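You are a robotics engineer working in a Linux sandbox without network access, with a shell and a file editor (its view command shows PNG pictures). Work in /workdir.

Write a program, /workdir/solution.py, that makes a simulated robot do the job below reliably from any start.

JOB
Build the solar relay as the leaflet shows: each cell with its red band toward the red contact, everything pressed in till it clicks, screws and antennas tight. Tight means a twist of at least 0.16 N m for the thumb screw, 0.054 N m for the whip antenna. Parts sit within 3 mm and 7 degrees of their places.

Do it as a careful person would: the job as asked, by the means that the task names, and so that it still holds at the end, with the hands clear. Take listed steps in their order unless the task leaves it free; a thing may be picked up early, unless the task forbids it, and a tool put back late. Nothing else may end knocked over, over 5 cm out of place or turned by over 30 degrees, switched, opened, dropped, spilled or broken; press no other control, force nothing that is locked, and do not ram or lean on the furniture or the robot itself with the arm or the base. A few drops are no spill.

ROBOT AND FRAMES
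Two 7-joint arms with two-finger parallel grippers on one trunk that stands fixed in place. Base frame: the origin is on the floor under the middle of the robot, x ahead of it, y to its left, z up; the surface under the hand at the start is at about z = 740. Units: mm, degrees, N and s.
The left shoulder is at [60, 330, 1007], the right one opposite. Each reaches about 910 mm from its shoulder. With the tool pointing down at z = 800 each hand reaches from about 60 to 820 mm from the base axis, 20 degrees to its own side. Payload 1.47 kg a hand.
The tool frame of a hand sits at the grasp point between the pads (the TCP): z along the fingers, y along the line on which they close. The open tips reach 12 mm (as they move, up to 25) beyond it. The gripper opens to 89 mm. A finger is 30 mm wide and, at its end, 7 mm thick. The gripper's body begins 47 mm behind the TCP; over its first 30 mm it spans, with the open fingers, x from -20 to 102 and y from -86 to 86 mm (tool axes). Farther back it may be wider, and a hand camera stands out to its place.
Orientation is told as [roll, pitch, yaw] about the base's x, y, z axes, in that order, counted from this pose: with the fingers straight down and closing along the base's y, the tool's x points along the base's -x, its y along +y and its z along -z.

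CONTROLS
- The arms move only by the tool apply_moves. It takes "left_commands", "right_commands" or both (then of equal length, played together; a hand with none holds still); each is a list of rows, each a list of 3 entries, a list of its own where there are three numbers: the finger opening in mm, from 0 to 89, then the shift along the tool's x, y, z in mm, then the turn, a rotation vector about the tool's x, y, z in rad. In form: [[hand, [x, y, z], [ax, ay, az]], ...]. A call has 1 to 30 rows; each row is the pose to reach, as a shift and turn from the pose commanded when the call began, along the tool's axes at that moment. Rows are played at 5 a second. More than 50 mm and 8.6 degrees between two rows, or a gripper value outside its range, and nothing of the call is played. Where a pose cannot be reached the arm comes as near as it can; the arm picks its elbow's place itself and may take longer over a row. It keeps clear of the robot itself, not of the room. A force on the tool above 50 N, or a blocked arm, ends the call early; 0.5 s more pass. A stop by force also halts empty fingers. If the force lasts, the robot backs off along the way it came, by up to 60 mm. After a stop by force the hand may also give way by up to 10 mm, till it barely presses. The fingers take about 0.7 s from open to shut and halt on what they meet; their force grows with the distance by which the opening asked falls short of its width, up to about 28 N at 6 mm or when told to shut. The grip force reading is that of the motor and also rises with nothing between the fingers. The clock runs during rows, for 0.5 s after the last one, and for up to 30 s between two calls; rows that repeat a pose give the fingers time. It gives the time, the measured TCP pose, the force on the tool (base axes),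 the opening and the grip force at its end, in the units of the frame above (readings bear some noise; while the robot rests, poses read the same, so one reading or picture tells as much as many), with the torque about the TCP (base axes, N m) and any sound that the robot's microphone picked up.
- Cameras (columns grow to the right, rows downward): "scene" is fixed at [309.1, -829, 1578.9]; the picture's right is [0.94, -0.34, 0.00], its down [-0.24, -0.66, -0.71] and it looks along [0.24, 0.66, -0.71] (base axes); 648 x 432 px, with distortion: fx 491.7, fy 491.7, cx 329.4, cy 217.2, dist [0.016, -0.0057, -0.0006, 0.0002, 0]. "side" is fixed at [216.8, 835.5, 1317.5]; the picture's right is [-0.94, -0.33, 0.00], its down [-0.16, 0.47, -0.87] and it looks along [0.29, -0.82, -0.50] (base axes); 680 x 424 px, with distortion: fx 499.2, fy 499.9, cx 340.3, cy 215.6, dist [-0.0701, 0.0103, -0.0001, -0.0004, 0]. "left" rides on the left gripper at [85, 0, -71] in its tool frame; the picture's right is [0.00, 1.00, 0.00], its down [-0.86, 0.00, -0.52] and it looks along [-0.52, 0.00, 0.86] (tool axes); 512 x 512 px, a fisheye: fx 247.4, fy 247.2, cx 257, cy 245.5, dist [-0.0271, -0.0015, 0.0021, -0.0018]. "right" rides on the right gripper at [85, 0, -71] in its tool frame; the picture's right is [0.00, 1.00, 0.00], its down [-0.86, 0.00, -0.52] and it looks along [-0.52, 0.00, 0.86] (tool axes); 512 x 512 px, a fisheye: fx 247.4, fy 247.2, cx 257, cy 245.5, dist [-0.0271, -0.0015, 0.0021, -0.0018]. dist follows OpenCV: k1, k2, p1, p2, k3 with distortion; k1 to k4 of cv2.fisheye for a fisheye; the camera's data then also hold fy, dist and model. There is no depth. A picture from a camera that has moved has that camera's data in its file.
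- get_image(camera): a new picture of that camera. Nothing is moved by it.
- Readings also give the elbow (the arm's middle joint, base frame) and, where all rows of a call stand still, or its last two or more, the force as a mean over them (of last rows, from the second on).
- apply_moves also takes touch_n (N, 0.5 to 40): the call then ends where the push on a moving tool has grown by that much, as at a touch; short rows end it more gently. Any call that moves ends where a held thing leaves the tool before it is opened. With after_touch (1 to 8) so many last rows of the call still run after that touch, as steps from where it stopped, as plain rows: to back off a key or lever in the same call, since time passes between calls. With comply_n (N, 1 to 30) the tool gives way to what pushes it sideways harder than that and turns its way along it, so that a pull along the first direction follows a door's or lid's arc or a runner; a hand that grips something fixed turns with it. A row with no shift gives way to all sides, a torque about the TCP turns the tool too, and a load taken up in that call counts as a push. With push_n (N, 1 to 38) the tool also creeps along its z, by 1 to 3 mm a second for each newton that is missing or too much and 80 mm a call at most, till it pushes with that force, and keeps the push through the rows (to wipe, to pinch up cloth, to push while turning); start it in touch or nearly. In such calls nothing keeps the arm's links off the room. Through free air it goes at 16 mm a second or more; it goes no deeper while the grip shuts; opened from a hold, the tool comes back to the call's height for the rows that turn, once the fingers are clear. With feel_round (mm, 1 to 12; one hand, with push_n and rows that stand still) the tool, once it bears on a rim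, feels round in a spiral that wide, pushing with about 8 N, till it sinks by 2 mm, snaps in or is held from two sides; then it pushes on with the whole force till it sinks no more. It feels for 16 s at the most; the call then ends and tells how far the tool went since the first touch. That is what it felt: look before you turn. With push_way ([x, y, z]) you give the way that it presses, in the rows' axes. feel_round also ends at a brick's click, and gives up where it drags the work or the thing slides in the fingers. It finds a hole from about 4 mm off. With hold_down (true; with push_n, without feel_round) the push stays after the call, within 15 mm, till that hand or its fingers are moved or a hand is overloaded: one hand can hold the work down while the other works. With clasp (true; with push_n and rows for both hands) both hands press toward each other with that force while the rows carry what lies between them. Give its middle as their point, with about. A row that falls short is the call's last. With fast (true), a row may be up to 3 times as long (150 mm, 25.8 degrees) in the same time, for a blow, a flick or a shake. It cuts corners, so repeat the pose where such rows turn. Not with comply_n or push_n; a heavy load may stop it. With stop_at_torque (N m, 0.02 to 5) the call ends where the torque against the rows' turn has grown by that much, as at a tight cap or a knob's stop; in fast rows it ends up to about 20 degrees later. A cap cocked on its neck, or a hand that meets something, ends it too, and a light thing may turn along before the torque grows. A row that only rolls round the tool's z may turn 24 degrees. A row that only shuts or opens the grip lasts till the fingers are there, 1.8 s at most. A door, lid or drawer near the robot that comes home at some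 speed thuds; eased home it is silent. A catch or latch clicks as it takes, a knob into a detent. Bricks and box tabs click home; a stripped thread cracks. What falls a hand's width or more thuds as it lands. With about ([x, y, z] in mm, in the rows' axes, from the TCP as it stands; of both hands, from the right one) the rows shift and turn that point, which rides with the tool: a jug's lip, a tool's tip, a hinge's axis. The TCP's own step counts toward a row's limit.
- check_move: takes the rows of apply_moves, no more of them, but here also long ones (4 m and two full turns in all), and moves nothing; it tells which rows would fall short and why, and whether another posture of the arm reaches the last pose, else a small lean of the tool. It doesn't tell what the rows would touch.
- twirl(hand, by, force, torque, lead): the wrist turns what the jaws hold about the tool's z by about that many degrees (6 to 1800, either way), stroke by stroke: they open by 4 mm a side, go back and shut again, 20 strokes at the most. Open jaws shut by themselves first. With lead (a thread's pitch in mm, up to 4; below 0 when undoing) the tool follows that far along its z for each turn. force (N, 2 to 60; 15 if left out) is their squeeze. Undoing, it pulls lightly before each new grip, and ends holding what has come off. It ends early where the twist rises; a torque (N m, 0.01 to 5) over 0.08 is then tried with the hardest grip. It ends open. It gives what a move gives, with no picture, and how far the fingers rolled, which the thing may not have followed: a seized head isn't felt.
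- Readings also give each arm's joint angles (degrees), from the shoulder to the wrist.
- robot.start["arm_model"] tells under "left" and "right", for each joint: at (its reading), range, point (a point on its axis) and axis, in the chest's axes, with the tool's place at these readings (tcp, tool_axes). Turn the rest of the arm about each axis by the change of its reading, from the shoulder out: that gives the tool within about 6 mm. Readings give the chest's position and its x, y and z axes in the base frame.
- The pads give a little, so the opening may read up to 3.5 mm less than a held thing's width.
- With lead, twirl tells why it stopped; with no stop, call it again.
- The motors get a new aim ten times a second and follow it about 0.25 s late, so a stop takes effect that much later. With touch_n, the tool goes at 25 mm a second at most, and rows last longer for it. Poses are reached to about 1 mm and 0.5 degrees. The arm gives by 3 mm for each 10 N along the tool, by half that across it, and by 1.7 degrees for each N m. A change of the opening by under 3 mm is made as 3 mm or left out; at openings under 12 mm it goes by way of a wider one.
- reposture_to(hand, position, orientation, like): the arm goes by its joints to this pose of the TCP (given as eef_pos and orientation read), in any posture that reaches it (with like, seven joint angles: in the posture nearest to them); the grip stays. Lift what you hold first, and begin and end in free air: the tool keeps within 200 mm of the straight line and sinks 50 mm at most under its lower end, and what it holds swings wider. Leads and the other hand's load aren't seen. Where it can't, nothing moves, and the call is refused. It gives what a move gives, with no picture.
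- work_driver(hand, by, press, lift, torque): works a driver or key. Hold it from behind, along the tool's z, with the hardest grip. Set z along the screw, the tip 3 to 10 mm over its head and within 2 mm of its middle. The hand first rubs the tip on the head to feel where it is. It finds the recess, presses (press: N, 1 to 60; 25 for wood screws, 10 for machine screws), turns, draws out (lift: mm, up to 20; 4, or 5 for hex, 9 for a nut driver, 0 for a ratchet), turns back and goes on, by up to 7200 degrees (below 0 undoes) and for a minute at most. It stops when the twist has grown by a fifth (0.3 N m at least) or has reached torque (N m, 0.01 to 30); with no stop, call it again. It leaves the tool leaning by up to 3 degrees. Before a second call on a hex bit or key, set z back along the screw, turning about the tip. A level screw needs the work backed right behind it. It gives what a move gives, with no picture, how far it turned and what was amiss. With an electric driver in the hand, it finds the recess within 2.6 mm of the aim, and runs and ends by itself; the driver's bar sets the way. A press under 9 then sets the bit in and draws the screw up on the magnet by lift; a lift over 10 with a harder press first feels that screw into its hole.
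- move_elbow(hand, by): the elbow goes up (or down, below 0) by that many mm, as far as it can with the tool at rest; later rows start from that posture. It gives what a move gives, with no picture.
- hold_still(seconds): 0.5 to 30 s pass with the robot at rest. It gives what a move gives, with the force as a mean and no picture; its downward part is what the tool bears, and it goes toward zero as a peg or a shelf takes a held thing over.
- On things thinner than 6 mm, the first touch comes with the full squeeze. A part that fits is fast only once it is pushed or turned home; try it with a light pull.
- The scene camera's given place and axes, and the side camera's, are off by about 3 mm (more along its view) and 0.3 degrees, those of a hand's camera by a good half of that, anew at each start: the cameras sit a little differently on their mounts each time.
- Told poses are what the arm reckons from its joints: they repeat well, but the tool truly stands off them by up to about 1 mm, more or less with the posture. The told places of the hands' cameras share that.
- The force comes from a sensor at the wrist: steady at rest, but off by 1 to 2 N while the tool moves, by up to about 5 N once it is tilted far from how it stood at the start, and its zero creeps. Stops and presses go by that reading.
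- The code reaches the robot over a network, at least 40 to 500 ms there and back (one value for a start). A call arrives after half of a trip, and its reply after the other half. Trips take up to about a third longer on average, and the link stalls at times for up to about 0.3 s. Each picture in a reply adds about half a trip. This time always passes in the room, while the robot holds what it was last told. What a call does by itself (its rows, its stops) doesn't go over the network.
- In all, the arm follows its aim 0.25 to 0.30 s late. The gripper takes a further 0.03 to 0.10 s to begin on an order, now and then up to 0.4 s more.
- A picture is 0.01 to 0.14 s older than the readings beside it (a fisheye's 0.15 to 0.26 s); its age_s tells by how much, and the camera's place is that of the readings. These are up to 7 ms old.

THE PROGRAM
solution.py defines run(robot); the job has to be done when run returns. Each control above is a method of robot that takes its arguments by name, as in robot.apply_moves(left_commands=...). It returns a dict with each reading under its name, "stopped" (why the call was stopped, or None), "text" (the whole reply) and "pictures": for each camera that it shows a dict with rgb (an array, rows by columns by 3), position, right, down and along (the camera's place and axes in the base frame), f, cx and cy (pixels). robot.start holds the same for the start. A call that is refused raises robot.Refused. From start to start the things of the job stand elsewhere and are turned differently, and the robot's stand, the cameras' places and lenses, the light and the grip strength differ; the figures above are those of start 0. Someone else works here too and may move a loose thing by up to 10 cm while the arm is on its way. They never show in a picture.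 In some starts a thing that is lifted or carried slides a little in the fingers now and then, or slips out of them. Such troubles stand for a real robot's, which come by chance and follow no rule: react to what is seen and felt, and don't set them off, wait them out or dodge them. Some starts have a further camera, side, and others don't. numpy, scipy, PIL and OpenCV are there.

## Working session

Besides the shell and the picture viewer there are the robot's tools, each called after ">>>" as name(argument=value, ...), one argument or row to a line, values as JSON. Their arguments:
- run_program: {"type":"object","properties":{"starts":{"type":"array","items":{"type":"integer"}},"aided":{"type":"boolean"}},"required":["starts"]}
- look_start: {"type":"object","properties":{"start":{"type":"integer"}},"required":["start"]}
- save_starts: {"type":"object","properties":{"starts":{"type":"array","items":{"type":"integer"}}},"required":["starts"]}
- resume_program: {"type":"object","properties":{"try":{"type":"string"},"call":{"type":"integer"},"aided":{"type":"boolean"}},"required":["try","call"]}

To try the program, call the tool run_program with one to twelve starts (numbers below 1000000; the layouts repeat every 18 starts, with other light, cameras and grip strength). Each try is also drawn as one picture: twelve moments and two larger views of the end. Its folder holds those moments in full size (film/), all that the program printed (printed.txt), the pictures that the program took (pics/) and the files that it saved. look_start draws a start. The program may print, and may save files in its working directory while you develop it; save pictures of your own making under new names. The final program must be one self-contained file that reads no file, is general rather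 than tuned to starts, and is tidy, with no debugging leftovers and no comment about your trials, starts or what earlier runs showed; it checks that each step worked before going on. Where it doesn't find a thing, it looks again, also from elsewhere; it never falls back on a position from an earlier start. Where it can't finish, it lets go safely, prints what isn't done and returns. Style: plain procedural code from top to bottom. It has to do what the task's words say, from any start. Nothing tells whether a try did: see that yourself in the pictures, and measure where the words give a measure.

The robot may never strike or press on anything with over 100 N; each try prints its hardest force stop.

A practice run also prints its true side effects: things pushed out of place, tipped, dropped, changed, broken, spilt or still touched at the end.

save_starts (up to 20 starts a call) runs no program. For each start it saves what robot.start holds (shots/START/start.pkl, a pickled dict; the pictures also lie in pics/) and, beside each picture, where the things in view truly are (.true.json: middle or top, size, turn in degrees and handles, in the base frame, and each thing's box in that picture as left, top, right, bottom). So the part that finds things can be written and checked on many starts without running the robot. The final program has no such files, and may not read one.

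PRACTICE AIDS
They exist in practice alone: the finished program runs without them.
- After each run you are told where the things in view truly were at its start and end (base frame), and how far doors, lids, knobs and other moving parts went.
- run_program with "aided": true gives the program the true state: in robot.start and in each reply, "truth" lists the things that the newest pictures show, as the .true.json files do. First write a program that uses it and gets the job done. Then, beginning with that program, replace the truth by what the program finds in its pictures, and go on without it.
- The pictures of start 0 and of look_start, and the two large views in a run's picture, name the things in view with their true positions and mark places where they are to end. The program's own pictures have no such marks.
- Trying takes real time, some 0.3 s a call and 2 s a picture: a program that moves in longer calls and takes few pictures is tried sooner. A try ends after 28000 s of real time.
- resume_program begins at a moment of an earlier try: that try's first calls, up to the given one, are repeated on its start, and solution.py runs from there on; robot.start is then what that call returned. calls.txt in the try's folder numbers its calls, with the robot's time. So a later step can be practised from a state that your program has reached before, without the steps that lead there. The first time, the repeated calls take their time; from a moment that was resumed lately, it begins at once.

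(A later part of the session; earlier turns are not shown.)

```bash
cd /workdir && cat src/30_shapes.py src/40_vision.py src/50_room.py
```

```text
# ---------------------------------------------------------------- shapes

# Each colour with the least and most light on it, and the most white sheen.
COLOURS = dict(
    mat=((168, 156, 127), 0.5, 1.2, 0), paper=((208, 204, 194), 0.7, 1.15, 0), black=((48, 47, 45), 0.3, 1.5, 0),
    slate=((80, 80, 83), 0.4, 1.4, 0), grey=((138, 141, 138), 0.72, 1.25, 0), steel=((172, 166, 155), 0.35, 1.45, 0),
    white=((218, 214, 202), 0.4, 1.1, 0), cream=((222, 214, 188), 0.3, 1.1, 0), brass=((190, 140, 55), 0.25, 1.3, 60),
    yellow=((160, 138, 42), 0.5, 1.15, 75), orange=((212, 120, 55), 0.28, 1.1, 45), red=((150, 40, 36), 0.35, 1.25, 75),
    purple=((66, 38, 84), 0.55, 1.25, 80), blue=((38, 58, 100), 0.55, 1.2, 80), navy=((45, 54, 100), 0.6, 1.2, 70),
    teal=((58, 142, 138), 0.35, 1.1, 35), green=((52, 104, 48), 0.35, 1.2, 35), board=((35, 92, 58), 0.5, 1.15, 75),
    pink=((140, 112, 105), 0.6, 1.4, 0))
NAMES = list(COLOURS)
SIGHTS = unit(np.array([(math.cos(2.39996 * k) * math.sqrt(1 - z * z), math.sin(2.39996 * k) * math.sqrt(1 - z * z), z)
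                        for k, z in enumerate(np.linspace(-0.99, 0.99, 120))]))


def prism(outline, low, high, colour, taper=1.0, flat=False, place=np.eye(4)):
    """A convex solid between two heights. A flat one is only print on a face."""
    outline = np.array(outline, float)
    middle = outline.mean(0)
    count = len(outline)
    foot = carry(place, np.c_[outline, np.full(count, low)])
    top = carry(place, np.c_[middle + (outline - middle) * taper, np.full(count, high)])
    sides = unit(np.cross(np.roll(foot, -1, 0) - foot, top - foot))
    normals = np.r_[sides, [-place[:3, 2], place[:3, 2]]]
    offsets = (normals * np.r_[foot, foot[:1], top[:1]]).sum(1)
    return dict(foot=foot, top=top, normals=normals, offsets=offsets, colour=NAMES.index(colour), flat=flat)


def box(xs, ys, zs, colour, **more):
    return prism([(xs[0], ys[0]), (xs[1], ys[0]), (xs[1], ys[1]), (xs[0], ys[1])], *zs, colour, **more)


def block(x, y, length, width, zs, colour, **more):
    return box((x - length / 2, x + length / 2), (y - width / 2, y + width / 2), zs, colour, **more)


def rod(x, y, diameter, zs, colour, **more):
    angles = np.arange(20) * math.pi / 10
    return prism(np.c_[x + diameter * 0.504 * np.cos(angles), y + diameter * 0.504 * np.sin(angles)], *zs, colour, **more)


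def label(x, y, length, width, z, colour):
    return block(x, y, length, width, (z - 0.1, z + 0.1), colour, flat=True)


def hole(x, y, diameter, z, colour="black"):
    return rod(x, y, diameter, (z - 0.1, z + 0.1), colour, flat=True)


def moved(solid, pose):
    normals = solid["normals"] @ pose[:3, :3].T
    return dict(solid, foot=carry(pose, solid["foot"]), top=carry(pose, solid["top"]), normals=normals,
                offsets=solid["offsets"] + normals @ pose[:3, 3])


def shape(solids):
    """Solids stacked for casting rays and measuring distances."""
    corners = np.concatenate([np.r_[solid["foot"], solid["top"]] for solid in solids])
    middle = (corners.min(0) + corners.max(0)) / 2
    return dict(solids=solids, corners=corners, middle=middle, radius=np.linalg.norm(corners - middle, axis=1).max(),
                normals=np.concatenate([solid["normals"] for solid in solids]),
                offsets=np.concatenate([solid["offsets"] for solid in solids]),
                starts=np.cumsum([0] + [len(solid["offsets"]) for solid in solids[:-1]]),
                colours=np.array([solid["colour"] for solid in solids]))


def cast(model, origins, ways):
    """For rays in the model's frame: the distance to the first solid and that solid's index."""
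    along = (ways @ model["normals"].T).astype(np.float32)
    along[along == 0] = 1e-9
    steps = (model["offsets"] - origins @ model["normals"].T).astype(np.float32) / along
    enter = np.maximum.reduceat(np.where(along < 0, steps, -np.inf), model["starts"], axis=1)
    leave = np.minimum.reduceat(np.where(along > 0, steps, np.inf), model["starts"], axis=1)
    enter[(enter > leave) | (leave < 0)] = np.inf
    return enter.min(1), enter.argmin(1)


def distance(model, points):
    """About how far points in the model's frame lie outside it; below 0 inside."""
    heights = points @ model["normals"].T - model["offsets"]
    return np.maximum.reduceat(heights, model["starts"], axis=1).min(1)


def spread(start, end, pitch):
    count = max(1, round(np.linalg.norm(end - start) / pitch))
    return start + (end - start) * ((np.arange(count) + 0.5) / count)[:, None]


def edges_of(solids, pitch):
    """Points on the solids' edges: place, direction, the normals of both faces, the solid's index, a length."""
    rows = []
    for index, solid in enumerate(solids):
        foot, top, normals = solid["foot"], solid["top"], solid["normals"]
        for k in range(len(foot)):
            lines = [(top[k - 1], top[k], k - 1, -1)]
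            if not solid["flat"]:
                lines += [(foot[k - 1], foot[k], k - 1, -2), (foot[k], top[k], k - 1, k)]
            for start, end, one, other in lines:
                points = spread(start, end, pitch)
                rest = np.r_[unit(end - start), normals[one % len(foot)], normals[other], index,
                             np.linalg.norm(end - start) / len(points)]
                rows.append(np.c_[points, np.tile(rest, (len(points), 1))])
    return np.concatenate(rows)


def skin_of(model, count):
    """Evenly strewn points on the outer surface: place, colour, and the area that each shows along every sight."""
    faces = []
    for solid in model["solids"]:
        foot, top = solid["foot"], solid["top"]
        for k in range(len(foot)):
            faces += [(foot[k - 1], foot[k], top[k]), (foot[k - 1], top[k], top[k - 1]),
                      (top.mean(0), top[k - 1], top[k]), (foot.mean(0), foot[k], foot[k - 1])]
    faces = np.array(faces)
    normals = np.cross(faces[:, 1] - faces[:, 0], faces[:, 2] - faces[:, 0]) / 2
    areas = np.cumsum(np.linalg.norm(normals, axis=1))
    picks = np.searchsorted(areas, (np.arange(count) + 0.5) / count * areas[-1])
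    root, share = np.sqrt(np.arange(count) * 0.7548777 % 1), np.arange(count) * 0.5698403 % 1
    points = (np.c_[1 - root, root * (1 - share), root * share][:, :, None] * faces[picks]).sum(1)
    normals = unit(normals[picks])
    depth, first = cast(model, points + 0.5 * normals, -normals)
    outer = depth > 0.45
    points, normals, first = points[outer], normals[outer], first[outer]
    shown = [np.maximum(normals @ sight, 0) * np.isinf(cast(model, points + 0.3 * normals, np.tile(sight, (len(points), 1)))[0])
             for sight in SIGHTS]
    return dict(points=points, colours=model["colours"][first], shown=np.array(shown) * areas[-1] / count)


def strew(weights, count):
    """Indices that follow the weights evenly."""
    return np.searchsorted(np.cumsum(weights), (np.arange(count) + 0.5) / count * weights.sum())


def facing(edges, sights):
    """Which edge points lie on an outline or a crease, seen from these directions."""
    one, other = (edges[:, 6:9] * sights).sum(1), (edges[:, 9:12] * sights).sum(1)
    sharp = (edges[:, 6:9] * edges[:, 9:12]).sum(1) < 0.7
    return (((one * other < 0) | (sharp & (np.minimum(one, other) > 0)))
            & (np.abs((edges[:, 3:6] * sights).sum(1)) < 0.93))


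def looks_of(model):
    """For every sight a few points of the skin, of the edges and just along them; and the area and length they stand for."""
    count, skin = int(np.clip(2.5 * model["radius"], 56, 220)), model["skin"]
    looks = dict(points=[], colours=[], area=skin["shown"].sum(1), length=[])
    for sight, shown in zip(SIGHTS, skin["shown"]):
        edges = model["edges"][facing(model["edges"], sight)]
        edges = edges[np.isinf(cast(model, edges[:, :3] + 0.7 * sight, sight[None])[0])]
        lengths = edges[:, 13] * np.linalg.norm(np.cross(edges[:, 3:6], sight), axis=1)
        on_skin, edges = strew(shown, count), edges[strew(lengths, count)]
        looks["points"].append(np.r_[skin["points"][on_skin], edges[:, :3], edges[:, :3] + edges[:, 3:6]])
        looks["colours"].append(np.searchsorted(model["palette"], skin["colours"][on_skin]))
        looks["length"].append(lengths.sum())
    return {key: np.array(values, np.int8 if key == "colours" else np.float32) for key, values in looks.items()}


def model_of(solids, pitch=2.5):
    model = shape(solids)
    model["pieces"] = [shape([solid]) for solid in solids if not solid["flat"]]
    model["edges"] = edges_of(solids, pitch)
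    model["skin"] = skin_of(model, 900)
    model["palette"] = np.unique(model["skin"]["colours"])
    model["looks"] = looks_of(model)
    return model


# ---------------------------------------------------------------- pictures

MOUNT = shift(85, 0, -71) @ turn("y", -31.1) @ turn("z", 90)


def colour_tables():
    """For each colour, how well each of 32^3 pixel values fits it in some light."""
    cube = (np.indices((32, 32, 32)).reshape(3, -1).T * 8 + 4).astype(np.float32)
    tables = []
    for colour, dim, bright, sheen in COLOURS.values():
        best = np.full(len(cube), np.inf, np.float32)
        for light, white in itertools.product(np.linspace(dim, bright, 14), np.linspace(0, sheen, 5 if sheen else 1)):
            off = cube - np.minimum(np.array(colour) * light + white * np.array([1, 0.97, 0.9]), 252).astype(np.float32)
            level = off.mean(1, keepdims=True)
            best = np.minimum(best, ((off - level) ** 2).sum(1) / 8 ** 2 + level[:, 0] ** 2 / 10 ** 2)
        tables.append(np.exp(-best / 2))
    return np.array(tables)


def bins(rgb):
    levels = np.clip(rgb, 0, 255).astype(np.int32) >> 3
    return levels[..., 0] * 1024 + levels[..., 1] * 32 + levels[..., 2]


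def pixels(view, points):
    """Where points in the camera's frame show in its fisheye picture."""
    x, y, z = points[..., 0], points[..., 1], points[..., 2]
    off = np.sqrt(x * x + y * y) + 1e-9
    angle = np.arctan2(off, z)
    square = angle * angle
    k = [float(value) for value in view["dist"]]
    scale = angle * (1 + square * (k[0] + square * (k[1] + square * (k[2] + square * k[3])))) / off
    return np.stack([float(view["cx"]) + float(view["f"]) * x * scale, float(view["cy"]) + float(view["fy"]) * y * scale], -1)


def rays(view, places):
    """The directions in the camera's frame that pixels look along."""
    x, y = (places[..., 0] - view["cx"]) / view["f"], (places[..., 1] - view["cy"]) / view["fy"]
    bent = np.hypot(x, y) + 1e-9
    angle, k = bent, view["dist"]
    for _ in range(5):
        square = angle * angle
        angle = bent / (1 + square * (k[0] + square * (k[1] + square * (k[2] + square * k[3]))))
    return np.stack([x / bent * np.sin(angle), y / bent * np.sin(angle), np.cos(angle)], -1)


def sample(image, places):
    flat = places.reshape(len(places), -1, 2).astype(np.float32)
    values = cv2.remap(image, flat[..., 0], flat[..., 1], cv2.INTER_LINEAR, borderMode=cv2.BORDER_REPLICATE)
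    return values.reshape(places.shape[:-1] + image.shape[2:])


def framed(view, places):
    return np.hypot(places[..., 0] - 255.5, places[..., 1] - 255.5) < 246


def covered(view, points, screens):
    """Which points (camera frame) lie behind the screens, a list of (model, pose in the base frame)."""
    hidden = np.zeros(len(points), bool)
    ranges = np.linalg.norm(points, axis=1)
    for model, pose in screens:
        local = inverse(pose) @ view["camera"]
        ways = (points / ranges[:, None]) @ local[:3, :3].T
        middle = model["middle"] - local[:3, 3]
        near = ~hidden & (middle @ middle - np.maximum(ways @ middle, 0) ** 2 < model["radius"] ** 2)
        if near.any():
            hidden[near] = cast(model, local[:3, 3], ways[near])[0] < ranges[near] - 1.0
    return hidden


def outline(view, model, pose, screens):
    """The model's edge points that show: model points, pixels, normals there, and the colours on both sides."""
    edges = model["edges"]
    seen = inverse(view["camera"]) @ pose
    eye = inverse(seen)[:3, 3]
    edges = edges[facing(edges, unit(eye - edges[:, :3])) & framed(view, pixels(view, carry(seen, edges[:, :3])))]
    points = carry(seen, edges[:, :3])
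    edges = edges[~covered(view, points + 0.6 * unit(points), [(model, pose)])
                  & ~covered(view, points, screens + [view["hand"]])]
    points = carry(seen, edges[:, :3])
    places = pixels(view, points)
    normals = unit(pixels(view, carry(seen, edges[:, :3] + 0.1 * edges[:, 3:6])) - places)[:, ::-1] * [1, -1]
    sides, keep = [], np.ones(len(edges), bool)
    for sign in (-1, 1):
        beside = rays(view, places + sign * 1.3 * normals)
        depth, first = cast(model, eye, beside @ seen[:3, :3])
        sides.append(np.where(np.isinf(depth), -1, model["colours"][first]))
        beside = rays(view, places + sign * 2.5 * normals)
        keep &= ~covered(view, beside * np.linalg.norm(points, axis=1, keepdims=True), [view["hand"]])
    keep &= (sides[0] >= 0) | (sides[1] >= 0)
    return dict(points=edges[keep, :3], places=places[keep], normals=normals[keep], before=sides[0][keep],
                after=sides[1][keep], solid=edges[keep, 12].astype(int))


def match_edges(view, model, pose, reach, screens):
    """Looks across each edge point, up to reach pixels, for the step in colour that the model expects."""
    found = outline(view, model, pose, screens)
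    found["view"] = view
    count = len(found["points"])
    if count == 0:
        return dict(found, targets=np.zeros((0, 2)), weights=np.zeros(0), offsets=np.zeros(0), worth=np.zeros(0))
    steps = np.arange(-reach - 1.5, reach + 1.6, 0.5)
    lines = found["places"][:, None] + steps[:, None] * found["normals"][:, None]
    along = found["normals"][:, None, ::-1] * [1, -1]
    profile = sum(sample(view["image"], lines + side * along) for side in (-1, 0, 1)) / 3
    slope = np.linalg.norm(profile[:, 2:] - profile[:, :-2], axis=2) / (0.5 + profile[:, 1:-1].mean(2) / 240)
    kinds = bins(profile)
    before, after = found["before"][:, None], found["after"][:, None]
    fit_before = np.where(before >= 0, STATE["tables"][before, kinds[:, :-6]], 1 - 0.5 * STATE["tables"][after, kinds[:, :-6]])
    fit_after = np.where(after >= 0, STATE["tables"][after, kinds[:, 6:]], 1 - 0.5 * STATE["tables"][before, kinds[:, 6:]])
    here, left, right = slope[:, 2:-2], slope[:, 1:-3], slope[:, 3:-1]
    scores = (here >= left) * (here >= right) * np.maximum(here - 5, 0) / (here + 15) * (0.2 + 0.8 * fit_before) * (0.2 + 0.8 * fit_after)
    best = np.arange(count), (scores / (1 + (steps[3:-3] / reach) ** 2)).argmax(1)
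    bend = np.maximum(2 * here[best] - left[best] - right[best], 1e-3)
    found["offsets"] = steps[3:-3][best[1]] + np.clip(0.25 * (right[best] - left[best]) / bend, -0.25, 0.25)
    found["targets"] = found["places"] + found["offsets"][:, None] * found["normals"]
    found["worth"] = np.where(found["before"] == found["after"], 0.3, 1.0)
    found["weights"] = scores[best] * found["worth"]
    return found


def misses(found, seen):
    """Pixel distances of the matched edges when the model stands at seen in the camera's frame."""
    return ((pixels(found["view"], carry(seen, found["points"])) - found["targets"]) * found["normals"]).sum(1)


def adjust(residuals, weights, start, leeway, width):
    """Robust least squares; leeway says how far each value may be from 0."""
    values = np.array(start, float)
    for _ in range(4):
        now = residuals(values)
        slopes = np.array([(residuals(values + step) - now) / 1e-3 for step in np.diag(leeway) * 1e-3]).T
        trust = weights / (1 + (now / width) ** 2) ** 2
        values -= leeway * np.linalg.solve(slopes.T @ (trust[:, None] * slopes) + np.eye(len(values)),
                                           slopes.T @ (trust * now) + values / leeway)
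    return values


def fit(sights, pose, leeway, reaches=(6, 4, 2.5, 1.5), axes=np.eye(4)):
    """Moves a model till its edges lie on the pictures' edges. A sight is a view, the model and what may hide it;
    leeway is in mm and degrees along and about the axes. Gives the pose and the share of edges borne out."""
    pivot = shift(*carry(pose, sights[0][1]["middle"]))
    pivot[:3, :3] = axes[:3, :3]
    local = inverse(pivot) @ pose
    leeway = np.r_[leeway[:3], np.radians(leeway[3:])]
    values = np.zeros(6)
    frames = [inverse(view["camera"]) @ pivot for view, _, _ in sights]

    def residuals(six):
        moved = twist(six) @ local
        return np.concatenate([misses(found, frame @ moved) for found, frame in zip(founds, frames)])

    for reach in reaches:
        founds = [match_edges(view, shown, pivot @ twist(values) @ local, reach, hiding) for view, shown, hiding in sights]
        weights = np.concatenate([found["weights"] for found in founds])
        values = adjust(residuals, weights, values, leeway, 0.6 * reach)
    worth = np.concatenate([found["worth"] for found in founds])
    support = (np.minimum(weights / 0.4, worth) * np.exp(-residuals(values) ** 2 / 1.2)).sum() / (worth.sum() + 5)
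    return pivot @ twist(values) @ local, support


# ---------------------------------------------------------------- room for the hands

MAP_CORNER = np.array([0, -1150])
MAP_SIZE = np.array([1200, 2000])


def add(kind, pose):
    name = kind + str(sum(thing["kind"] == kind for thing in STATE["things"].values()))
    STATE["things"][name] = dict(name=name, kind=kind, pose=pose, hand=None, parts=[])
    return STATE["things"][name]


def model(thing):
    return STATE["models"][thing["kind"]]


def middle(thing):
    return carry(thing["pose"], model(thing)["middle"])


def standing(*without):
    """The things whose places are known, but for those in a hand and the given ones."""
    return [thing for thing in STATE["things"].values()
            if thing["pose"] is not None and thing["hand"] is None and not any(thing is other for other in without)]


def tops_of(piece, pose, cells):
    origins = carry(inverse(pose), np.c_[cells + MAP_CORNER, np.full(len(cells), 2000.0)])
    return 2000 - cast(piece, origins, -pose[None, 2, :3])[0]


@functools.lru_cache(200)
def footprint(kind, numbers):
    """For each solid of a thing at a pose: where its patch of the height map begins, and the heights."""
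    pose, patches = np.reshape(numbers, (4, 4)), []
    for piece in STATE["models"][kind]["pieces"]:
        corners = carry(pose, piece["corners"])[:, :2] - MAP_CORNER
        low = np.clip(corners.min(0).astype(int) - 1, 0, MAP_SIZE - 1)
        high = np.clip(corners.max(0).astype(int) + 3, low + 1, MAP_SIZE)
        tops = in_batches(functools.partial(tops_of, piece, pose), np.indices(high - low).reshape(2, -1).T + low, 50000)
        patches.append((low, tops.reshape(high - low)))
    return patches


def relief(things):
    """Height maps of these things on the table: as they are, and grown sideways by 4 and by 14 mm."""
    heights = np.full(MAP_SIZE, TABLE, np.float32)
    for thing in things:
        for (x, y), tops in footprint(thing["kind"], tuple(thing["pose"].flat)):
            patch = heights[x:x + tops.shape[0], y:y + tops.shape[1]]
            np.maximum(patch, tops, out=patch)
    near = cv2.dilate(heights, cv2.getStructuringElement(cv2.MORPH_ELLIPSE, (9, 9)))
    return heights, near, cv2.dilate(near, np.ones((19, 19), np.uint8))


def above(heights, points):
    """How far the lowest of each row of points stays above a height map."""
    cells = np.clip((points[..., :2] - MAP_CORNER + 0.5).astype(int), 0, MAP_SIZE - 1)
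    return (points[..., 2] - heights[cells[..., 0], cells[..., 1]]).min(-1)


def headroom(heights, poses, points):
    """For each pose: how far the points that it carries stay above a height map."""
    poses, points = np.asarray(poses, np.float32).reshape(-1, 4, 4), points.astype(np.float32)
    return in_batches(lambda some: above(heights, carried(some, points)), poses, 200000 // len(points))


def arm_room(maps, hand, joints):
    """How far the wrist and forearm stay above everything."""
    places = chain(hand, joints)[1]
    spine = np.stack([places[:, 4] + share * (places[:, 3] - places[:, 4]) for share in (0, 0.2, 0.4, 0.7)], 1)
    around = np.array([(50, 0, -20), (-50, 0, -20), (0, 50, -20), (0, -50, -20), (0, 0, -58)])
    return above(maps[2], (spine[:, :, None] + around).reshape(len(joints), 20, 3))


def held(hand):
    return next((thing for thing in STATE["things"].values() if thing["hand"] == hand), None)


def travel_points(hand):
    """Points on the hand as it is now, and on what it holds."""
    fingers, body = hand_points(round(opening(hand)))
    points = [fingers[::3], body]
    thing = held(hand)
    if thing is not None:
        points.append(carry(thing["hold"], model(thing)["skin"]["points"][::3]))
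    return np.concatenate(points)
```

```bash
cd /workdir && cat src/57_look.py src/58_search.py src/59_find.py
```

```text
# ---------------------------------------------------------------- looking

def view_from(hand, picture):
    view = {key: picture[key] for key in ("f", "fy", "cx", "cy", "dist")}
    view.update(side=hand, tool=tool(hand), opening=opening(hand), camera=tool(hand) @ STATE["mounts"][hand],
                hand=(hand_shape(opening(hand)), tool(hand)), rgb=picture["rgb"],
                loads=[(held(side), tool(side) @ held(side)["hold"]) for side in HANDS if held(side) is not None])
    balance(view)
    return view


def balance(view):
    """Takes the camera's colour cast out of a picture and brings the table in it to the usual brightness."""
    view["image"] = (view["rgb"] * STATE["casts"][view["side"]]).astype(np.float32)
    some = view["image"][10:350:4, 30:480:4].reshape(-1, 3) + 1
    red, green, blue = some.T
    table = green[(np.abs(red / green - 1.11) < 0.09) & (np.abs(blue / green - 0.81) < 0.07) & (green > 60)]
    if len(table) > 200:
        view["image"] *= 160 / float(np.percentile(table, 60))


def find_cast(hand, views):
    """Finds a camera's colour cast from the mat, which covers the far half of the table."""
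    spots = np.array(list(itertools.product(range(600, 780, 12), range(-600, 300, 12), [TABLE])))
    colours = []
    for view in views:
        points = carry(inverse(view["camera"]), spots)
        points = points[framed(view, pixels(view, points)) & ~covered(view, points, [view["hand"]])]
        if len(points):
            colours.append(sample(view["rgb"], pixels(view, points)) + 1.0)
    colours = np.concatenate(colours)
    STATE["casts"][hand] = np.divide(COLOURS["mat"][0], 156) / np.median(colours / colours[:, 1:2], 0)
    for view in views:
        balance(view)


def look(hand):
    time.sleep(0.5)
    return view_from(hand, order("get_image", camera=hand)["pictures"][hand])


def calibrate(hand, views):
    """Finds how the camera sits on its mount from where the fingers show."""
    fingers = {width: model_of(finger_solids(width), 1.5) for width in {round(view["opening"], 1) for view in views}}
    sights = [(dict(view, camera=MOUNT, hand=(hand_shape(view["opening"], fingers=False), np.eye(4))),
               fingers[round(view["opening"], 1)], []) for view in views]
    pose, support = fit(sights, np.eye(4), [3, 3, 3, 0.3, 0.3, 0.3], (12, 8, 5, 3, 2, 1.5))
    STATE["mounts"][hand] = inverse(pose) @ MOUNT
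    for view in views:
        view["camera"] = view["tool"] @ STATE["mounts"][hand]
    return support


def screens(view, thing):
    """What may hide a thing in a view: the other things that stand about, and what the hands held then."""
    things = [(other, other["pose"]) for other in standing(thing)] + view["loads"]
    return [(model(other), pose) for other, pose in things if other is not thing]


def viewpoints(hand, target, distance, maps):
    """Tool poses that put a point in the clear part of the hand's picture, and a cost for each."""
    aim = DOWN @ inverse(shift(*carry(MOUNT, [0, -0.2 * distance, distance])))
    poses = np.array([shift(*target) @ turn("z", yaw) @ turn("y", tilt) @ aim
                      for yaw in range(0, 360, 20) for tilt in (-15, 0, 20, 40, 55)])
    joints, costs = postures(hand, poses)
    room = np.minimum(headroom(maps[2], poses, travel_points(hand)), arm_room(maps, hand, joints))
    costs += np.abs(joints - STATE["now"][hand + "_joint angles"]).max(1) / 150
    return poses, np.where(room > 20, costs, np.inf)


# ---------------------------------------------------------------- searching the pictures

FIELD = np.stack(np.meshgrid(np.arange(200, 1000, 4.0), np.arange(-920, 560, 4.0), indexing="ij"), -1)
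TUMBLES = Rotation.random(700, random_state=1).as_matrix()


def layer(view, shown, pose):
    """How far a shape lies along each ray of a half-size picture."""
    local = inverse(pose) @ view["camera"]
    ways, depth = view["rays"] @ local[:3, :3].T, np.full(256 * 256, np.inf, np.float32)

    def meeting_ball(piece, among):
        centre = piece["middle"] - local[:3, 3]
        reach = centre @ centre - piece["radius"] ** 2
        return among if reach < 0 else among[ways[among] @ centre > math.sqrt(reach)]

    near = meeting_ball(shown, np.arange(len(ways)))
    for piece in shown.get("pieces", [shown]):
        some = meeting_ball(piece, near)
        if len(some):
            depth[some] = np.minimum(depth[some], cast(piece, local[:3, 3], ways[some])[0])
    return depth.reshape(256, 256)


def prepare(view):
    """Adds to a view its rays, the grain of its edges, and where the hand and the table top show."""
    places = np.indices((256, 256))[::-1].reshape(2, -1).T * 2 + 0.5
    view["rays"] = rays(view, places).astype(np.float32)
    smooth = cv2.GaussianBlur(view["image"], (0, 0), 0.7)
    across, down = (cv2.Sobel(smooth, -1, *axis) / (4 + smooth.mean(2, keepdims=True) / 30) for axis in ((1, 0), (0, 1)))
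    grain = np.dstack([(down ** 2 - across ** 2).sum(2), -2 * (across * down).sum(2)])
    grain /= (across ** 2 + down ** 2).sum(2, keepdims=True) + 12 ** 2
    view["grain"] = cv2.GaussianBlur(grain, (0, 0), 0.8).reshape(-1, 2)
    view["bins"] = bins(view["image"]).astype(np.int16)
    blind = np.isfinite(layer(view, *view["hand"])) | ~framed(view, places).reshape(256, 256)
    view["blind"] = cv2.dilate(blind.astype(np.uint8), np.ones((3, 3), np.uint8)) > 0
    view["layers"] = {}


def doubled(half):
    return np.repeat(np.repeat(half, 2, 0), 2, 1)


def evidence(view, thing, expected=None):
    """What each pixel says for the thing's colours, against those of whatever else is known to show there,
    leaving out where the thing is expected; and how far each ray is free."""
    if "rays" not in view:
        prepare(view)
    layers = [np.full((256, 256), 5000, np.float32)]
    for shown, pose in screens(view, thing):
        key = id(shown), pose.tobytes()
        if key not in view["layers"]:
            view["layers"][key] = layer(view, shown, pose).astype(np.float16)
        layers.append(view["layers"][key])
    owners, depth = np.argmin(layers, 0), np.where(view["blind"], 0, np.min(layers, 0))
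    owners[view["blind"]] = 0
    others = doubled(np.isinf(layer(view, model(thing), expected))) if expected is not None else True
    owners, depth, usual = doubled(owners), doubled(depth), np.empty((512, 512), np.float32)
    for owner in np.flatnonzero(np.bincount(owners.ravel())):
        own = view["bins"][(owners == owner) & others]
        counts = ndimage.gaussian_filter(np.bincount(own, minlength=32 ** 3).reshape(32, 32, 32).astype(np.float32), 0.7)
        usual[owners == owner] = counts.ravel()[view["bins"][owners == owner]] / (len(own) + 30) + 2e-6
    says = []
    for colour in model(thing)["palette"]:
        doubt, table = 0.55 if NAMES[colour] == "steel" else 0.15, STATE["tables"][colour]
        odds = doubt + (1 - doubt) * table[view["bins"]] / table.sum() / usual
        says.append(cv2.GaussianBlur(np.minimum(np.log(odds), 2.2), (0, 0), 0.6).ravel())
    return dict(view=view, says=np.array(says, np.float16), depth=depth.ravel())


def cells_of(sight, points):
    """The pixels of points in the camera's frame, their numbers, and whether the points show there."""
    places = pixels(sight["view"], points)
    rounded = np.clip(places + 0.5, 0, 511).astype(np.int32)
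    cells = rounded[..., 1] * 512 + rounded[..., 0]
    return places, cells, (points * points).sum(-1) < (sight["depth"][cells] + 4) ** 2


def rate(thing, sights, poses):
    """How well the thing at each pose explains the colours and edges in the sights; about 1 is a good match."""
    if len(poses) > 300:
        return in_batches(functools.partial(rate, thing, sights), poses, 300)
    looks, count = model(thing)["looks"], model(thing)["looks"]["colours"].shape[1]
    scores, seen_share = np.zeros(len(poses)), np.zeros(len(poses))
    for sight in sights:
        seen = (inverse(sight["view"]["camera"]) @ poses).astype(np.float32)
        eyes = -np.einsum("nji,nj->ni", seen[:, :3, :3], seen[:, :3, 3]) - model(thing)["middle"]
        nearest = (eyes @ SIGHTS.T).argmax(1)
        places, cells, shows = cells_of(sight, carried(seen, looks["points"][nearest]))
        colour = (sight["says"][looks["colours"][nearest], cells[:, :count]] * shows[:, :count].astype(np.float32)).mean(1)
        way = unit(places[:, 2 * count:] - places[:, count:2 * count])
        grain = sight["view"]["grain"][cells[:, count:2 * count]]
        edges = grain[..., 0] * (way[..., 0] ** 2 - way[..., 1] ** 2) + grain[..., 1] * 2 * way[..., 0] * way[..., 1]
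        edges = ((edges - 0.12) * shows[:, count:2 * count]).mean(1)
        weight = 200 / np.linalg.norm(eyes, axis=1)
        scores += weight * (0.35 * colour * looks["area"][nearest] / looks["area"].mean()
                            + 1.6 * edges * looks["length"][nearest] / looks["length"].mean())
        seen_share += weight * (0.25 + 0.75 * shows.mean(1))
    return scores / (seen_share + 0.1)


def on_bench(points):
    return (np.abs(carry(inverse(STATE["things"]["bench0"]["pose"]), points)) < (375, 580, 110)).all(-1)


def likely_spots(thing, sights, ground, around, count):
    """The places on the table where the thing's colours gather."""
    part = model(thing)
    cells = (FIELD - MAP_CORNER).astype(int)
    grid = np.dstack([FIELD, ground[cells[..., 0], cells[..., 1]] + rests(thing["kind"])[0][2] @ np.r_[part["middle"], 1]])
    colours, amounts = np.unique(part["looks"]["colours"][SIGHTS[:, 2] > -0.3], return_counts=True)
    sums, weights = np.zeros((len(colours),) + FIELD.shape[:2]), np.full(FIELD.shape[:2], 0.1)
    for sight in sights:
        points = carry(inverse(sight["view"]["camera"]), grid).astype(np.float32)
        _, cells, shows = cells_of(sight, points)
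        weight = shows * 300 ** 2 / (points * points).sum(-1)
        sums += np.maximum(sight["says"][colours[:, None, None], cells], 0) * weight
        weights += weight
    heat = sum(np.sqrt(amount * cv2.GaussianBlur(total / weights, (0, 0), part["radius"] / 9))
               for amount, total in zip(amounts, sums))
    remote = np.linalg.norm(FIELD - around[0][:2], axis=2) / around[1]
    heat *= (remote < 1) * (1 - 0.4 * remote)
    heat *= on_bench(grid)
    spots = []
    while len(spots) < count and heat.max() > 0:
        spots.append(grid[np.unravel_index(heat.argmax(), heat.shape)])
        heat[np.linalg.norm(FIELD - spots[-1][:2], axis=2) < 1.1 * part["radius"]] = 0
    return spots


def best_sights(sights, spot, count=4):
    """The nearest sights that show the surroundings of a spot."""
    ranked = []
    for sight in sights:
        points = carry(inverse(sight["view"]["camera"]), spot + 10 * SIGHTS[60::6])
        ranked.append(cells_of(sight, points)[2].mean() / np.linalg.norm(points[0]))
    return [sights[k] for k in np.argsort(ranked)[::-1][:count] if ranked[k] > 0.45 * max(ranked)]


def jiggled(poses, centre, shifts, turns, chance):
    """The poses shifted at random, and turned at random about the thing's middle."""
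    moved = poses.copy()
    moved[:, :3, :3] = Rotation.from_rotvec(chance.normal(size=(len(poses), 3)) * turns).as_matrix() @ poses[:, :3, :3]
    moved[:, :3, 3] += (poses - moved)[:, :3, :3] @ centre + chance.normal(size=(len(poses), 3)) * shifts
    return moved


def climb(judge, poses, centre, shifts, turns):
    """Improves the best of many poses by ever smaller random steps; gives the best pose and its score."""
    chance, scores = np.random.default_rng(0), judge(poses)
    for size, kept in zip(np.geomspace(1, 0.08, 16), np.geomspace(24, 3, 16).astype(int)):
        best = np.argsort(-scores)[:kept]
        tries = np.repeat(poses[best], 200 // len(best), 0)
        steps = size * chance.uniform(0.3, 1.3, (len(tries), 1))
        steps[::200 // len(best)] = 0
        tries = jiggled(tries, centre, steps * shifts, steps * turns, chance)
        rated = judge(tries).reshape(len(best), -1)
        poses, scores = tries.reshape(len(best), -1, 4, 4)[np.arange(len(best)), rated.argmax(1)], rated.max(1)
    return poses[scores.argmax()], scores.max()


def pose_at(thing, sights, spot, ground, tumbled):
    """The best pose near a spot, either among those of rest or among all, and its score."""
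    part, radius = model(thing), model(thing)["radius"]
    feet = np.r_[part["skin"]["points"][::8], part["corners"][::max(1, len(part["corners"]) // 60)]]

    def judge(poses):
        gaps = headroom(ground, poses, feet)
        poses[:, 2, 3] -= gaps - np.clip(gaps, -1, 2.5) if tumbled else gaps
        return rate(thing, sights, poses) + 0.04 * poses[:, 2, 2]

    if tumbled:
        poses = np.tile(np.eye(4), (len(TUMBLES), 1, 1))
        poses[:, :3, :3], poses[:, :3, 3] = TUMBLES, -TUMBLES @ part["middle"]
    else:
        poses = np.array([turn("z", yaw) @ rest for yaw in range(0, 360, 10) for rest in rests(thing["kind"])])
    poses, chance = np.tile(shift(*spot[:2], TABLE) @ poses, (3000 // len(poses), 1, 1)), np.random.default_rng(0)
    poses = jiggled(poses, part["middle"], chance.uniform(0.1, 0.6, (len(poses), 1)) * [radius, radius, 0], 0, chance)
    step = 0.15 * radius + 1.5
    return climb(judge, poses, part["middle"], np.array([step, step, 2 * tumbled]), 0.25 * np.array([tumbled, tumbled, 1]))


def grounded(thing, pose):
    """The pose raised or lowered a little, so that the thing rests on what is under it."""
    ground = cv2.erode(relief(standing(thing))[0], np.ones((5, 5), np.uint8))
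    gap = headroom(ground, pose, np.r_[model(thing)["corners"], model(thing)["edges"][:, :3]])[0]
    return lifted(pose, -gap) if abs(gap) < 3.5 else pose


def fit_thing(thing, views, pose, *settings, **options):
    return fit([(view, model(thing), screens(view, thing)) for view in views], pose, *settings, **options)


def sharpen(thing, views, pose, tilt):
    """Fits a pose and its look-alikes to the edges in the views; gives the one that they bear out best."""
    centre = shift(*model(thing)["middle"])
    leeway = [3, 3, 0.01, 0.01, 0.01, 6] if thing["name"] in FIXED else [3, 3, 1.5, tilt, tilt, 6]
    fits = [fit_thing(thing, views, pose @ centre @ double @ inverse(centre), leeway, (5, 3.5, 2.5, 1.5))
            for double in look_alikes(thing["kind"])]
    return max(fits, key=lambda fitted: fitted[1] + 0.015 * fitted[0][2, 2])[0]


def twin_places(thing):
    """The middles of the other things of this kind, loose or built in."""
    places = [middle(other) for other in standing(thing) if other["kind"] == thing["kind"]]
    for case in standing(thing):
        places += [carry(case["pose"] @ seat, model(thing)["middle"]) for kind, seat in case["parts"] if kind == thing["kind"]]
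    return np.reshape(places, (-1, 3))


def in_seat(thing, sights):
    """The best pose of a part in the seat at which it was last tried, where it may lie deeper than on any top."""
    near = best_sights(sights, carry(thing["seat"], model(thing)["middle"])) if "seat" in thing else []
    if not near:
        return dict(pose=None, worth=0.0)
    poses = np.array([shift(*step) @ thing["seat"] for step in itertools.product(range(-3, 4), range(-3, 4), range(9))])
    scores = rate(thing, near, poses)
    return dict(pose=poses[scores.argmax()], worth=scores.max(), score=scores.max(), tilt=0.7, sights=near)


def search(thing, views, around=((600, -150), 3000), count=14):
    """The thing's likeliest pose within a circle, by colours and edges in the views, and its score."""
    sights = [evidence(view, thing, thing.get("last") if thing["pose"] is None else thing["pose"]) for view in views]
    ground = cv2.erode(relief(standing(thing))[0], np.ones((5, 5), np.uint8))
    best = in_seat(thing, sights)
    for tried, spot in enumerate(likely_spots(thing, sights, ground, around, count)):
        if tried >= 3 and best["worth"] > 0.8 or tried >= 4 and model(thing)["radius"] > 50:
            break
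        near = best_sights(sights, spot)
        for tumbled in (False, True)[:1 if thing["name"] in FIXED else 2] if near else ():
            pose, score = pose_at(thing, near, spot, ground, tumbled)
            worth = score * (0.9 if tumbled else 1) * (1 - 0.4 * math.dist(spot[:2], around[0][:2]) / max(around[1], 500))
            place = carry(pose, model(thing)["middle"])
            if worth > best["worth"] and on_bench(place) and (np.linalg.norm(twin_places(thing) - place, axis=1) > 9).all():
                best = dict(pose=pose, worth=worth, score=score, tilt=6 if tumbled else 0.7, sights=near)
    if best["pose"] is None:
        return None, 0.0
    return sharpen(thing, [sight["view"] for sight in best["sights"]], best["pose"], best["tilt"]), best["score"]


def find_furniture(views):
    """Finds the bin and the leaflet along the back of the bench; the bin marks the bench's corner."""
    for kind in ("bin", "leaflet"):
        thing = add(kind, None)
        poses = np.array([shift(x, y, TABLE) for x in range(740, 980, 12) for y in range(-400, 500, 12)])
        judge = functools.partial(rate, thing, [evidence(view, thing) for view in views])
        thing["pose"], _ = climb(judge, poses, np.zeros(3), np.array([8, 8, 0]), np.array([0, 0, 0.02]))
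        if kind == "bin":
            for other in ("bench", "room"):
                add(other, shift(*thing["pose"][:3, 3] - (312, 440, 0)))


# ---------------------------------------------------------------- finding things

SURVEY = dict(right=[(430, -180), (430, -420), (430, -660), (690, -660), (690, -420), (690, -180)],
              left=[(430, 60), (690, 60), (690, 300), (430, 300)])
SEARCH_ORDER = ("case tray rack lid panel keeper keeper cell cell radio position charger sensor fuse vent "
                "screw screw capsule capsule").split()


def look_at(hand, spot, distance, earlier=()):
    """A picture of a spot from above, and from another side than the earlier views."""
    poses, costs = viewpoints(hand, spot, distance, relief(standing()))
    eyes = (poses @ MOUNT)[:, :3, 3]
    costs += np.degrees(np.arccos(np.clip(unit(eyes - spot)[:, 2], -1, 1))) / 25
    for view in earlier:
        costs += 3 * (np.linalg.norm(eyes - view["camera"][:3, 3], axis=1) < 0.45 * distance)
    if np.isinf(costs.min()):
        raise Trouble("a spot is out of sight")
    travel(hand, poses[costs.argmin()])
    return look(hand)


def look_round(stations, distance, earlier=()):
    """Pictures of all those spots that can be seen; stations are pairs of a hand and a spot."""
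    views = []
    for hand, spot in stations:
        try:
            views.append(look_at(hand, np.array([*spot[:2], TABLE]), distance, [*earlier, *views]))
        except Trouble as trouble:
            print(trouble)
    return views


def survey(earlier=()):
    return look_round([(hand, spot) for hand, spots in SURVEY.items() for spot in spots], 300, earlier)


def find_everything():
    views = {hand: [view_from(hand, STATE["robot"].start["pictures"][hand])] for hand in HANDS}
    for hand in HANDS:
        set_grip(hand, 25)
        calibrate(hand, views[hand] + [look(hand)])
    add("unseen", shift(z=TABLE))
    views = survey()
    del STATE["things"]["unseen0"]
    for hand in HANDS:
        find_cast(hand, [view for view in views if view["side"] == hand])
    find_furniture(views)
    for kind in SEARCH_ORDER:
        thing = add(kind, None)
        pose, score = search(thing, views)
        thing.update(pose=pose if score > 0.45 else None, last=STATE["things"]["bench0"]["pose"] if pose is None else pose)
        try:
            where(thing)
        except Trouble as trouble:
            print("Trouble:", trouble)
    rack = STATE["things"]["rack0"]
    for y in RACK_PEGS:
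        add("antenna", None if rack["pose"] is None else rack["pose"] @ shift(0, y, 5.5))["last"] = rack["last"]


def lose(thing, why):
    thing.update(last=thing["pose"], pose=None)
    raise Trouble(f"the {thing['name']} {why}")


def look_closely(thing, pose, earlier=()):
    spot = carry(pose, model(thing)["middle"])
    hand = "left" if spot[1] > 0 else "right"
    return look_round([(hand, spot)] * 2, 170 + model(thing)["radius"], earlier)


def find_again(thing):
    """Looks for a thing round its last place, then all over the bench. A doubtful find gets a closer look."""
    spot, views = carry(thing["last"], model(thing)["middle"]), look_closely(thing, thing["last"])
    for attempt, reach in enumerate((200, 800, 800, 1400, 1400)):
        if attempt % 2:
            views += survey(views)
        pose, score = search(thing, views, (spot, reach))
        if score > 0.2 and (attempt or score < 0.7):
            thing["pose"] = pose
            close = look_closely(thing, pose, views)
            pose, score = search(thing, close, (middle(thing), 30), count=2)
            views += close
        thing["pose"] = pose if score > 0.45 else None
        if thing["pose"] is not None:
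            return
    raise Trouble(f"the {thing['name']} is nowhere to be seen")


def where(thing):
    """A thing's pose. If that is not known, the thing is looked for first."""
    if thing["pose"] is None:
        find_again(thing)
    return thing["pose"]


def locate(thing, views):
    """Pins down a thing at close range; its pose is spun to lie nearest to the expected one."""
    pose, score = search(thing, views, (middle(thing), 25), count=1)
    if score < 0.45 or rate(thing, [evidence(views[-1], thing, thing["pose"])], pose[None])[0] < 0.1:
        lose(thing, "is not where it was")
    return min(pose @ spins(thing["kind"]), key=lambda spun: apart(spun, thing["pose"])[1])


def refit_neighbours(thing, views):
    """Pins down what stands close to a thing."""
    for other in standing(thing):
        if other["kind"] not in FURNITURE and distance(model(other), carry(inverse(other["pose"]), [middle(thing)]))[0] < 45:
            pose, support = fit_thing(other, views, other["pose"], [2, 2, 0.01, 0.01, 0.01, 1.5], (4, 2.5, 1.5))
            if support > 0.3:
                other["pose"] = pose


def locate_case(views):
    case = STATE["things"]["case0"]
    sights = [evidence(view, case, case["pose"]) for view in views]
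    pose, score = climb(functools.partial(rate, case, sights), case["pose"][None], np.zeros(3), np.array([3, 3, 0]),
                        np.array([0, 0, 0.02]))
    if score < 0.38 or rate(case, sights[-1:], pose[None])[0] < 0.25:
        lose(case, "is not where it was")
    case["pose"] = fit_thing(case, views, pose, [4, 4, 1.5, 0.3, 0.3, 2])[0]


def turned_by(poses, pose):
    return np.degrees(np.linalg.norm(poses[:, :3, :3] - pose[:3, :3], axis=(1, 2))) / math.sqrt(2)


def slipped(judge, thing, shifts, pitch):
    """The best hold among those that a part may slip to between the pads, and its score."""
    chance, centre = np.random.default_rng(0), model(thing)["middle"]
    sizes = chance.uniform(0, 1, (1200, 1))
    holds = jiggled(np.tile(thing["hold"], (1200, 1, 1)), centre, sizes * shifts, sizes * [0, pitch, 0], chance)
    return climb(judge, holds, centre, np.divide(shifts, 3), np.array([0, pitch / 4, 0]))


def check_hold(thing, view):
    """Finds how a part sits between the pads. It tends to slide down in them; any other change must be plain to see."""
    sights, centre = [evidence(view, thing, view["tool"] @ thing["hold"])], model(thing)["middle"]
    downhill = turn("y", math.degrees(math.atan2(-view["tool"][2, 0], -view["tool"][2, 2])))

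    def judge(holds):
        across, _, down = ((carry(holds, centre) - carry(thing["hold"], centre)) @ downhill[:3, :3]).T
        return (rate(thing, sights, view["tool"] @ holds) - 0.05 * np.abs(across) - 0.02 * turned_by(holds, thing["hold"])
                - np.maximum(0.005 * down, -0.04 * down))

    tumbled, best = slipped(judge, thing, (6, 0, 6), 0.35)
    holds = np.array([shift(*(length * downhill[:3, 2])) @ thing["hold"] for length in np.arange(-2, 14, 0.5)])
    scores = judge(holds)
    hold, loose = (tumbled, 1) if best > scores.max() + 0.12 else (holds[scores.argmax()], 0.03)
    pose, _ = fit([(view, model(thing), [])], view["tool"] @ hold, [loose, 0.1, 1, 0.01, 2 * loose, 0.01], (3, 2, 1.5),
                  axes=view["tool"] @ downhill)
    thing["hold"], view["loads"] = inverse(view["tool"]) @ pose, [(thing, pose)]


def locate_held(thing, views):
    """Pins down a part in one hand from the other hand's views."""
    giver, centre = tool(thing["hand"]), model(thing)["middle"]
    sights = [evidence(view, thing, giver @ thing["hold"]) for view in views]

    def judge(holds):
        steps = carry(holds, centre) - carry(thing["hold"], centre)
        return (rate(thing, sights, giver @ holds) - 0.01 * turned_by(holds, thing["hold"])
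                - np.linalg.norm(steps * [0.01, 0.02, 0.01], axis=1))

    (hold, score), (tumbled, best) = (slipped(judge, thing, (6, 2, 6), pitch) for pitch in (0, 0.35))
    hold, pitch = (tumbled, 2) if best > score + 0.08 else (hold, 0.4)
    hiding = [(hand_shape(opening(thing["hand"])), giver)]
    return fit([(view, model(thing), hiding) for view in views], giver @ hold, [2, 2, 2, 0.4, pitch, 0.4], (3, 2, 1.5),
               axes=giver)[0]
```

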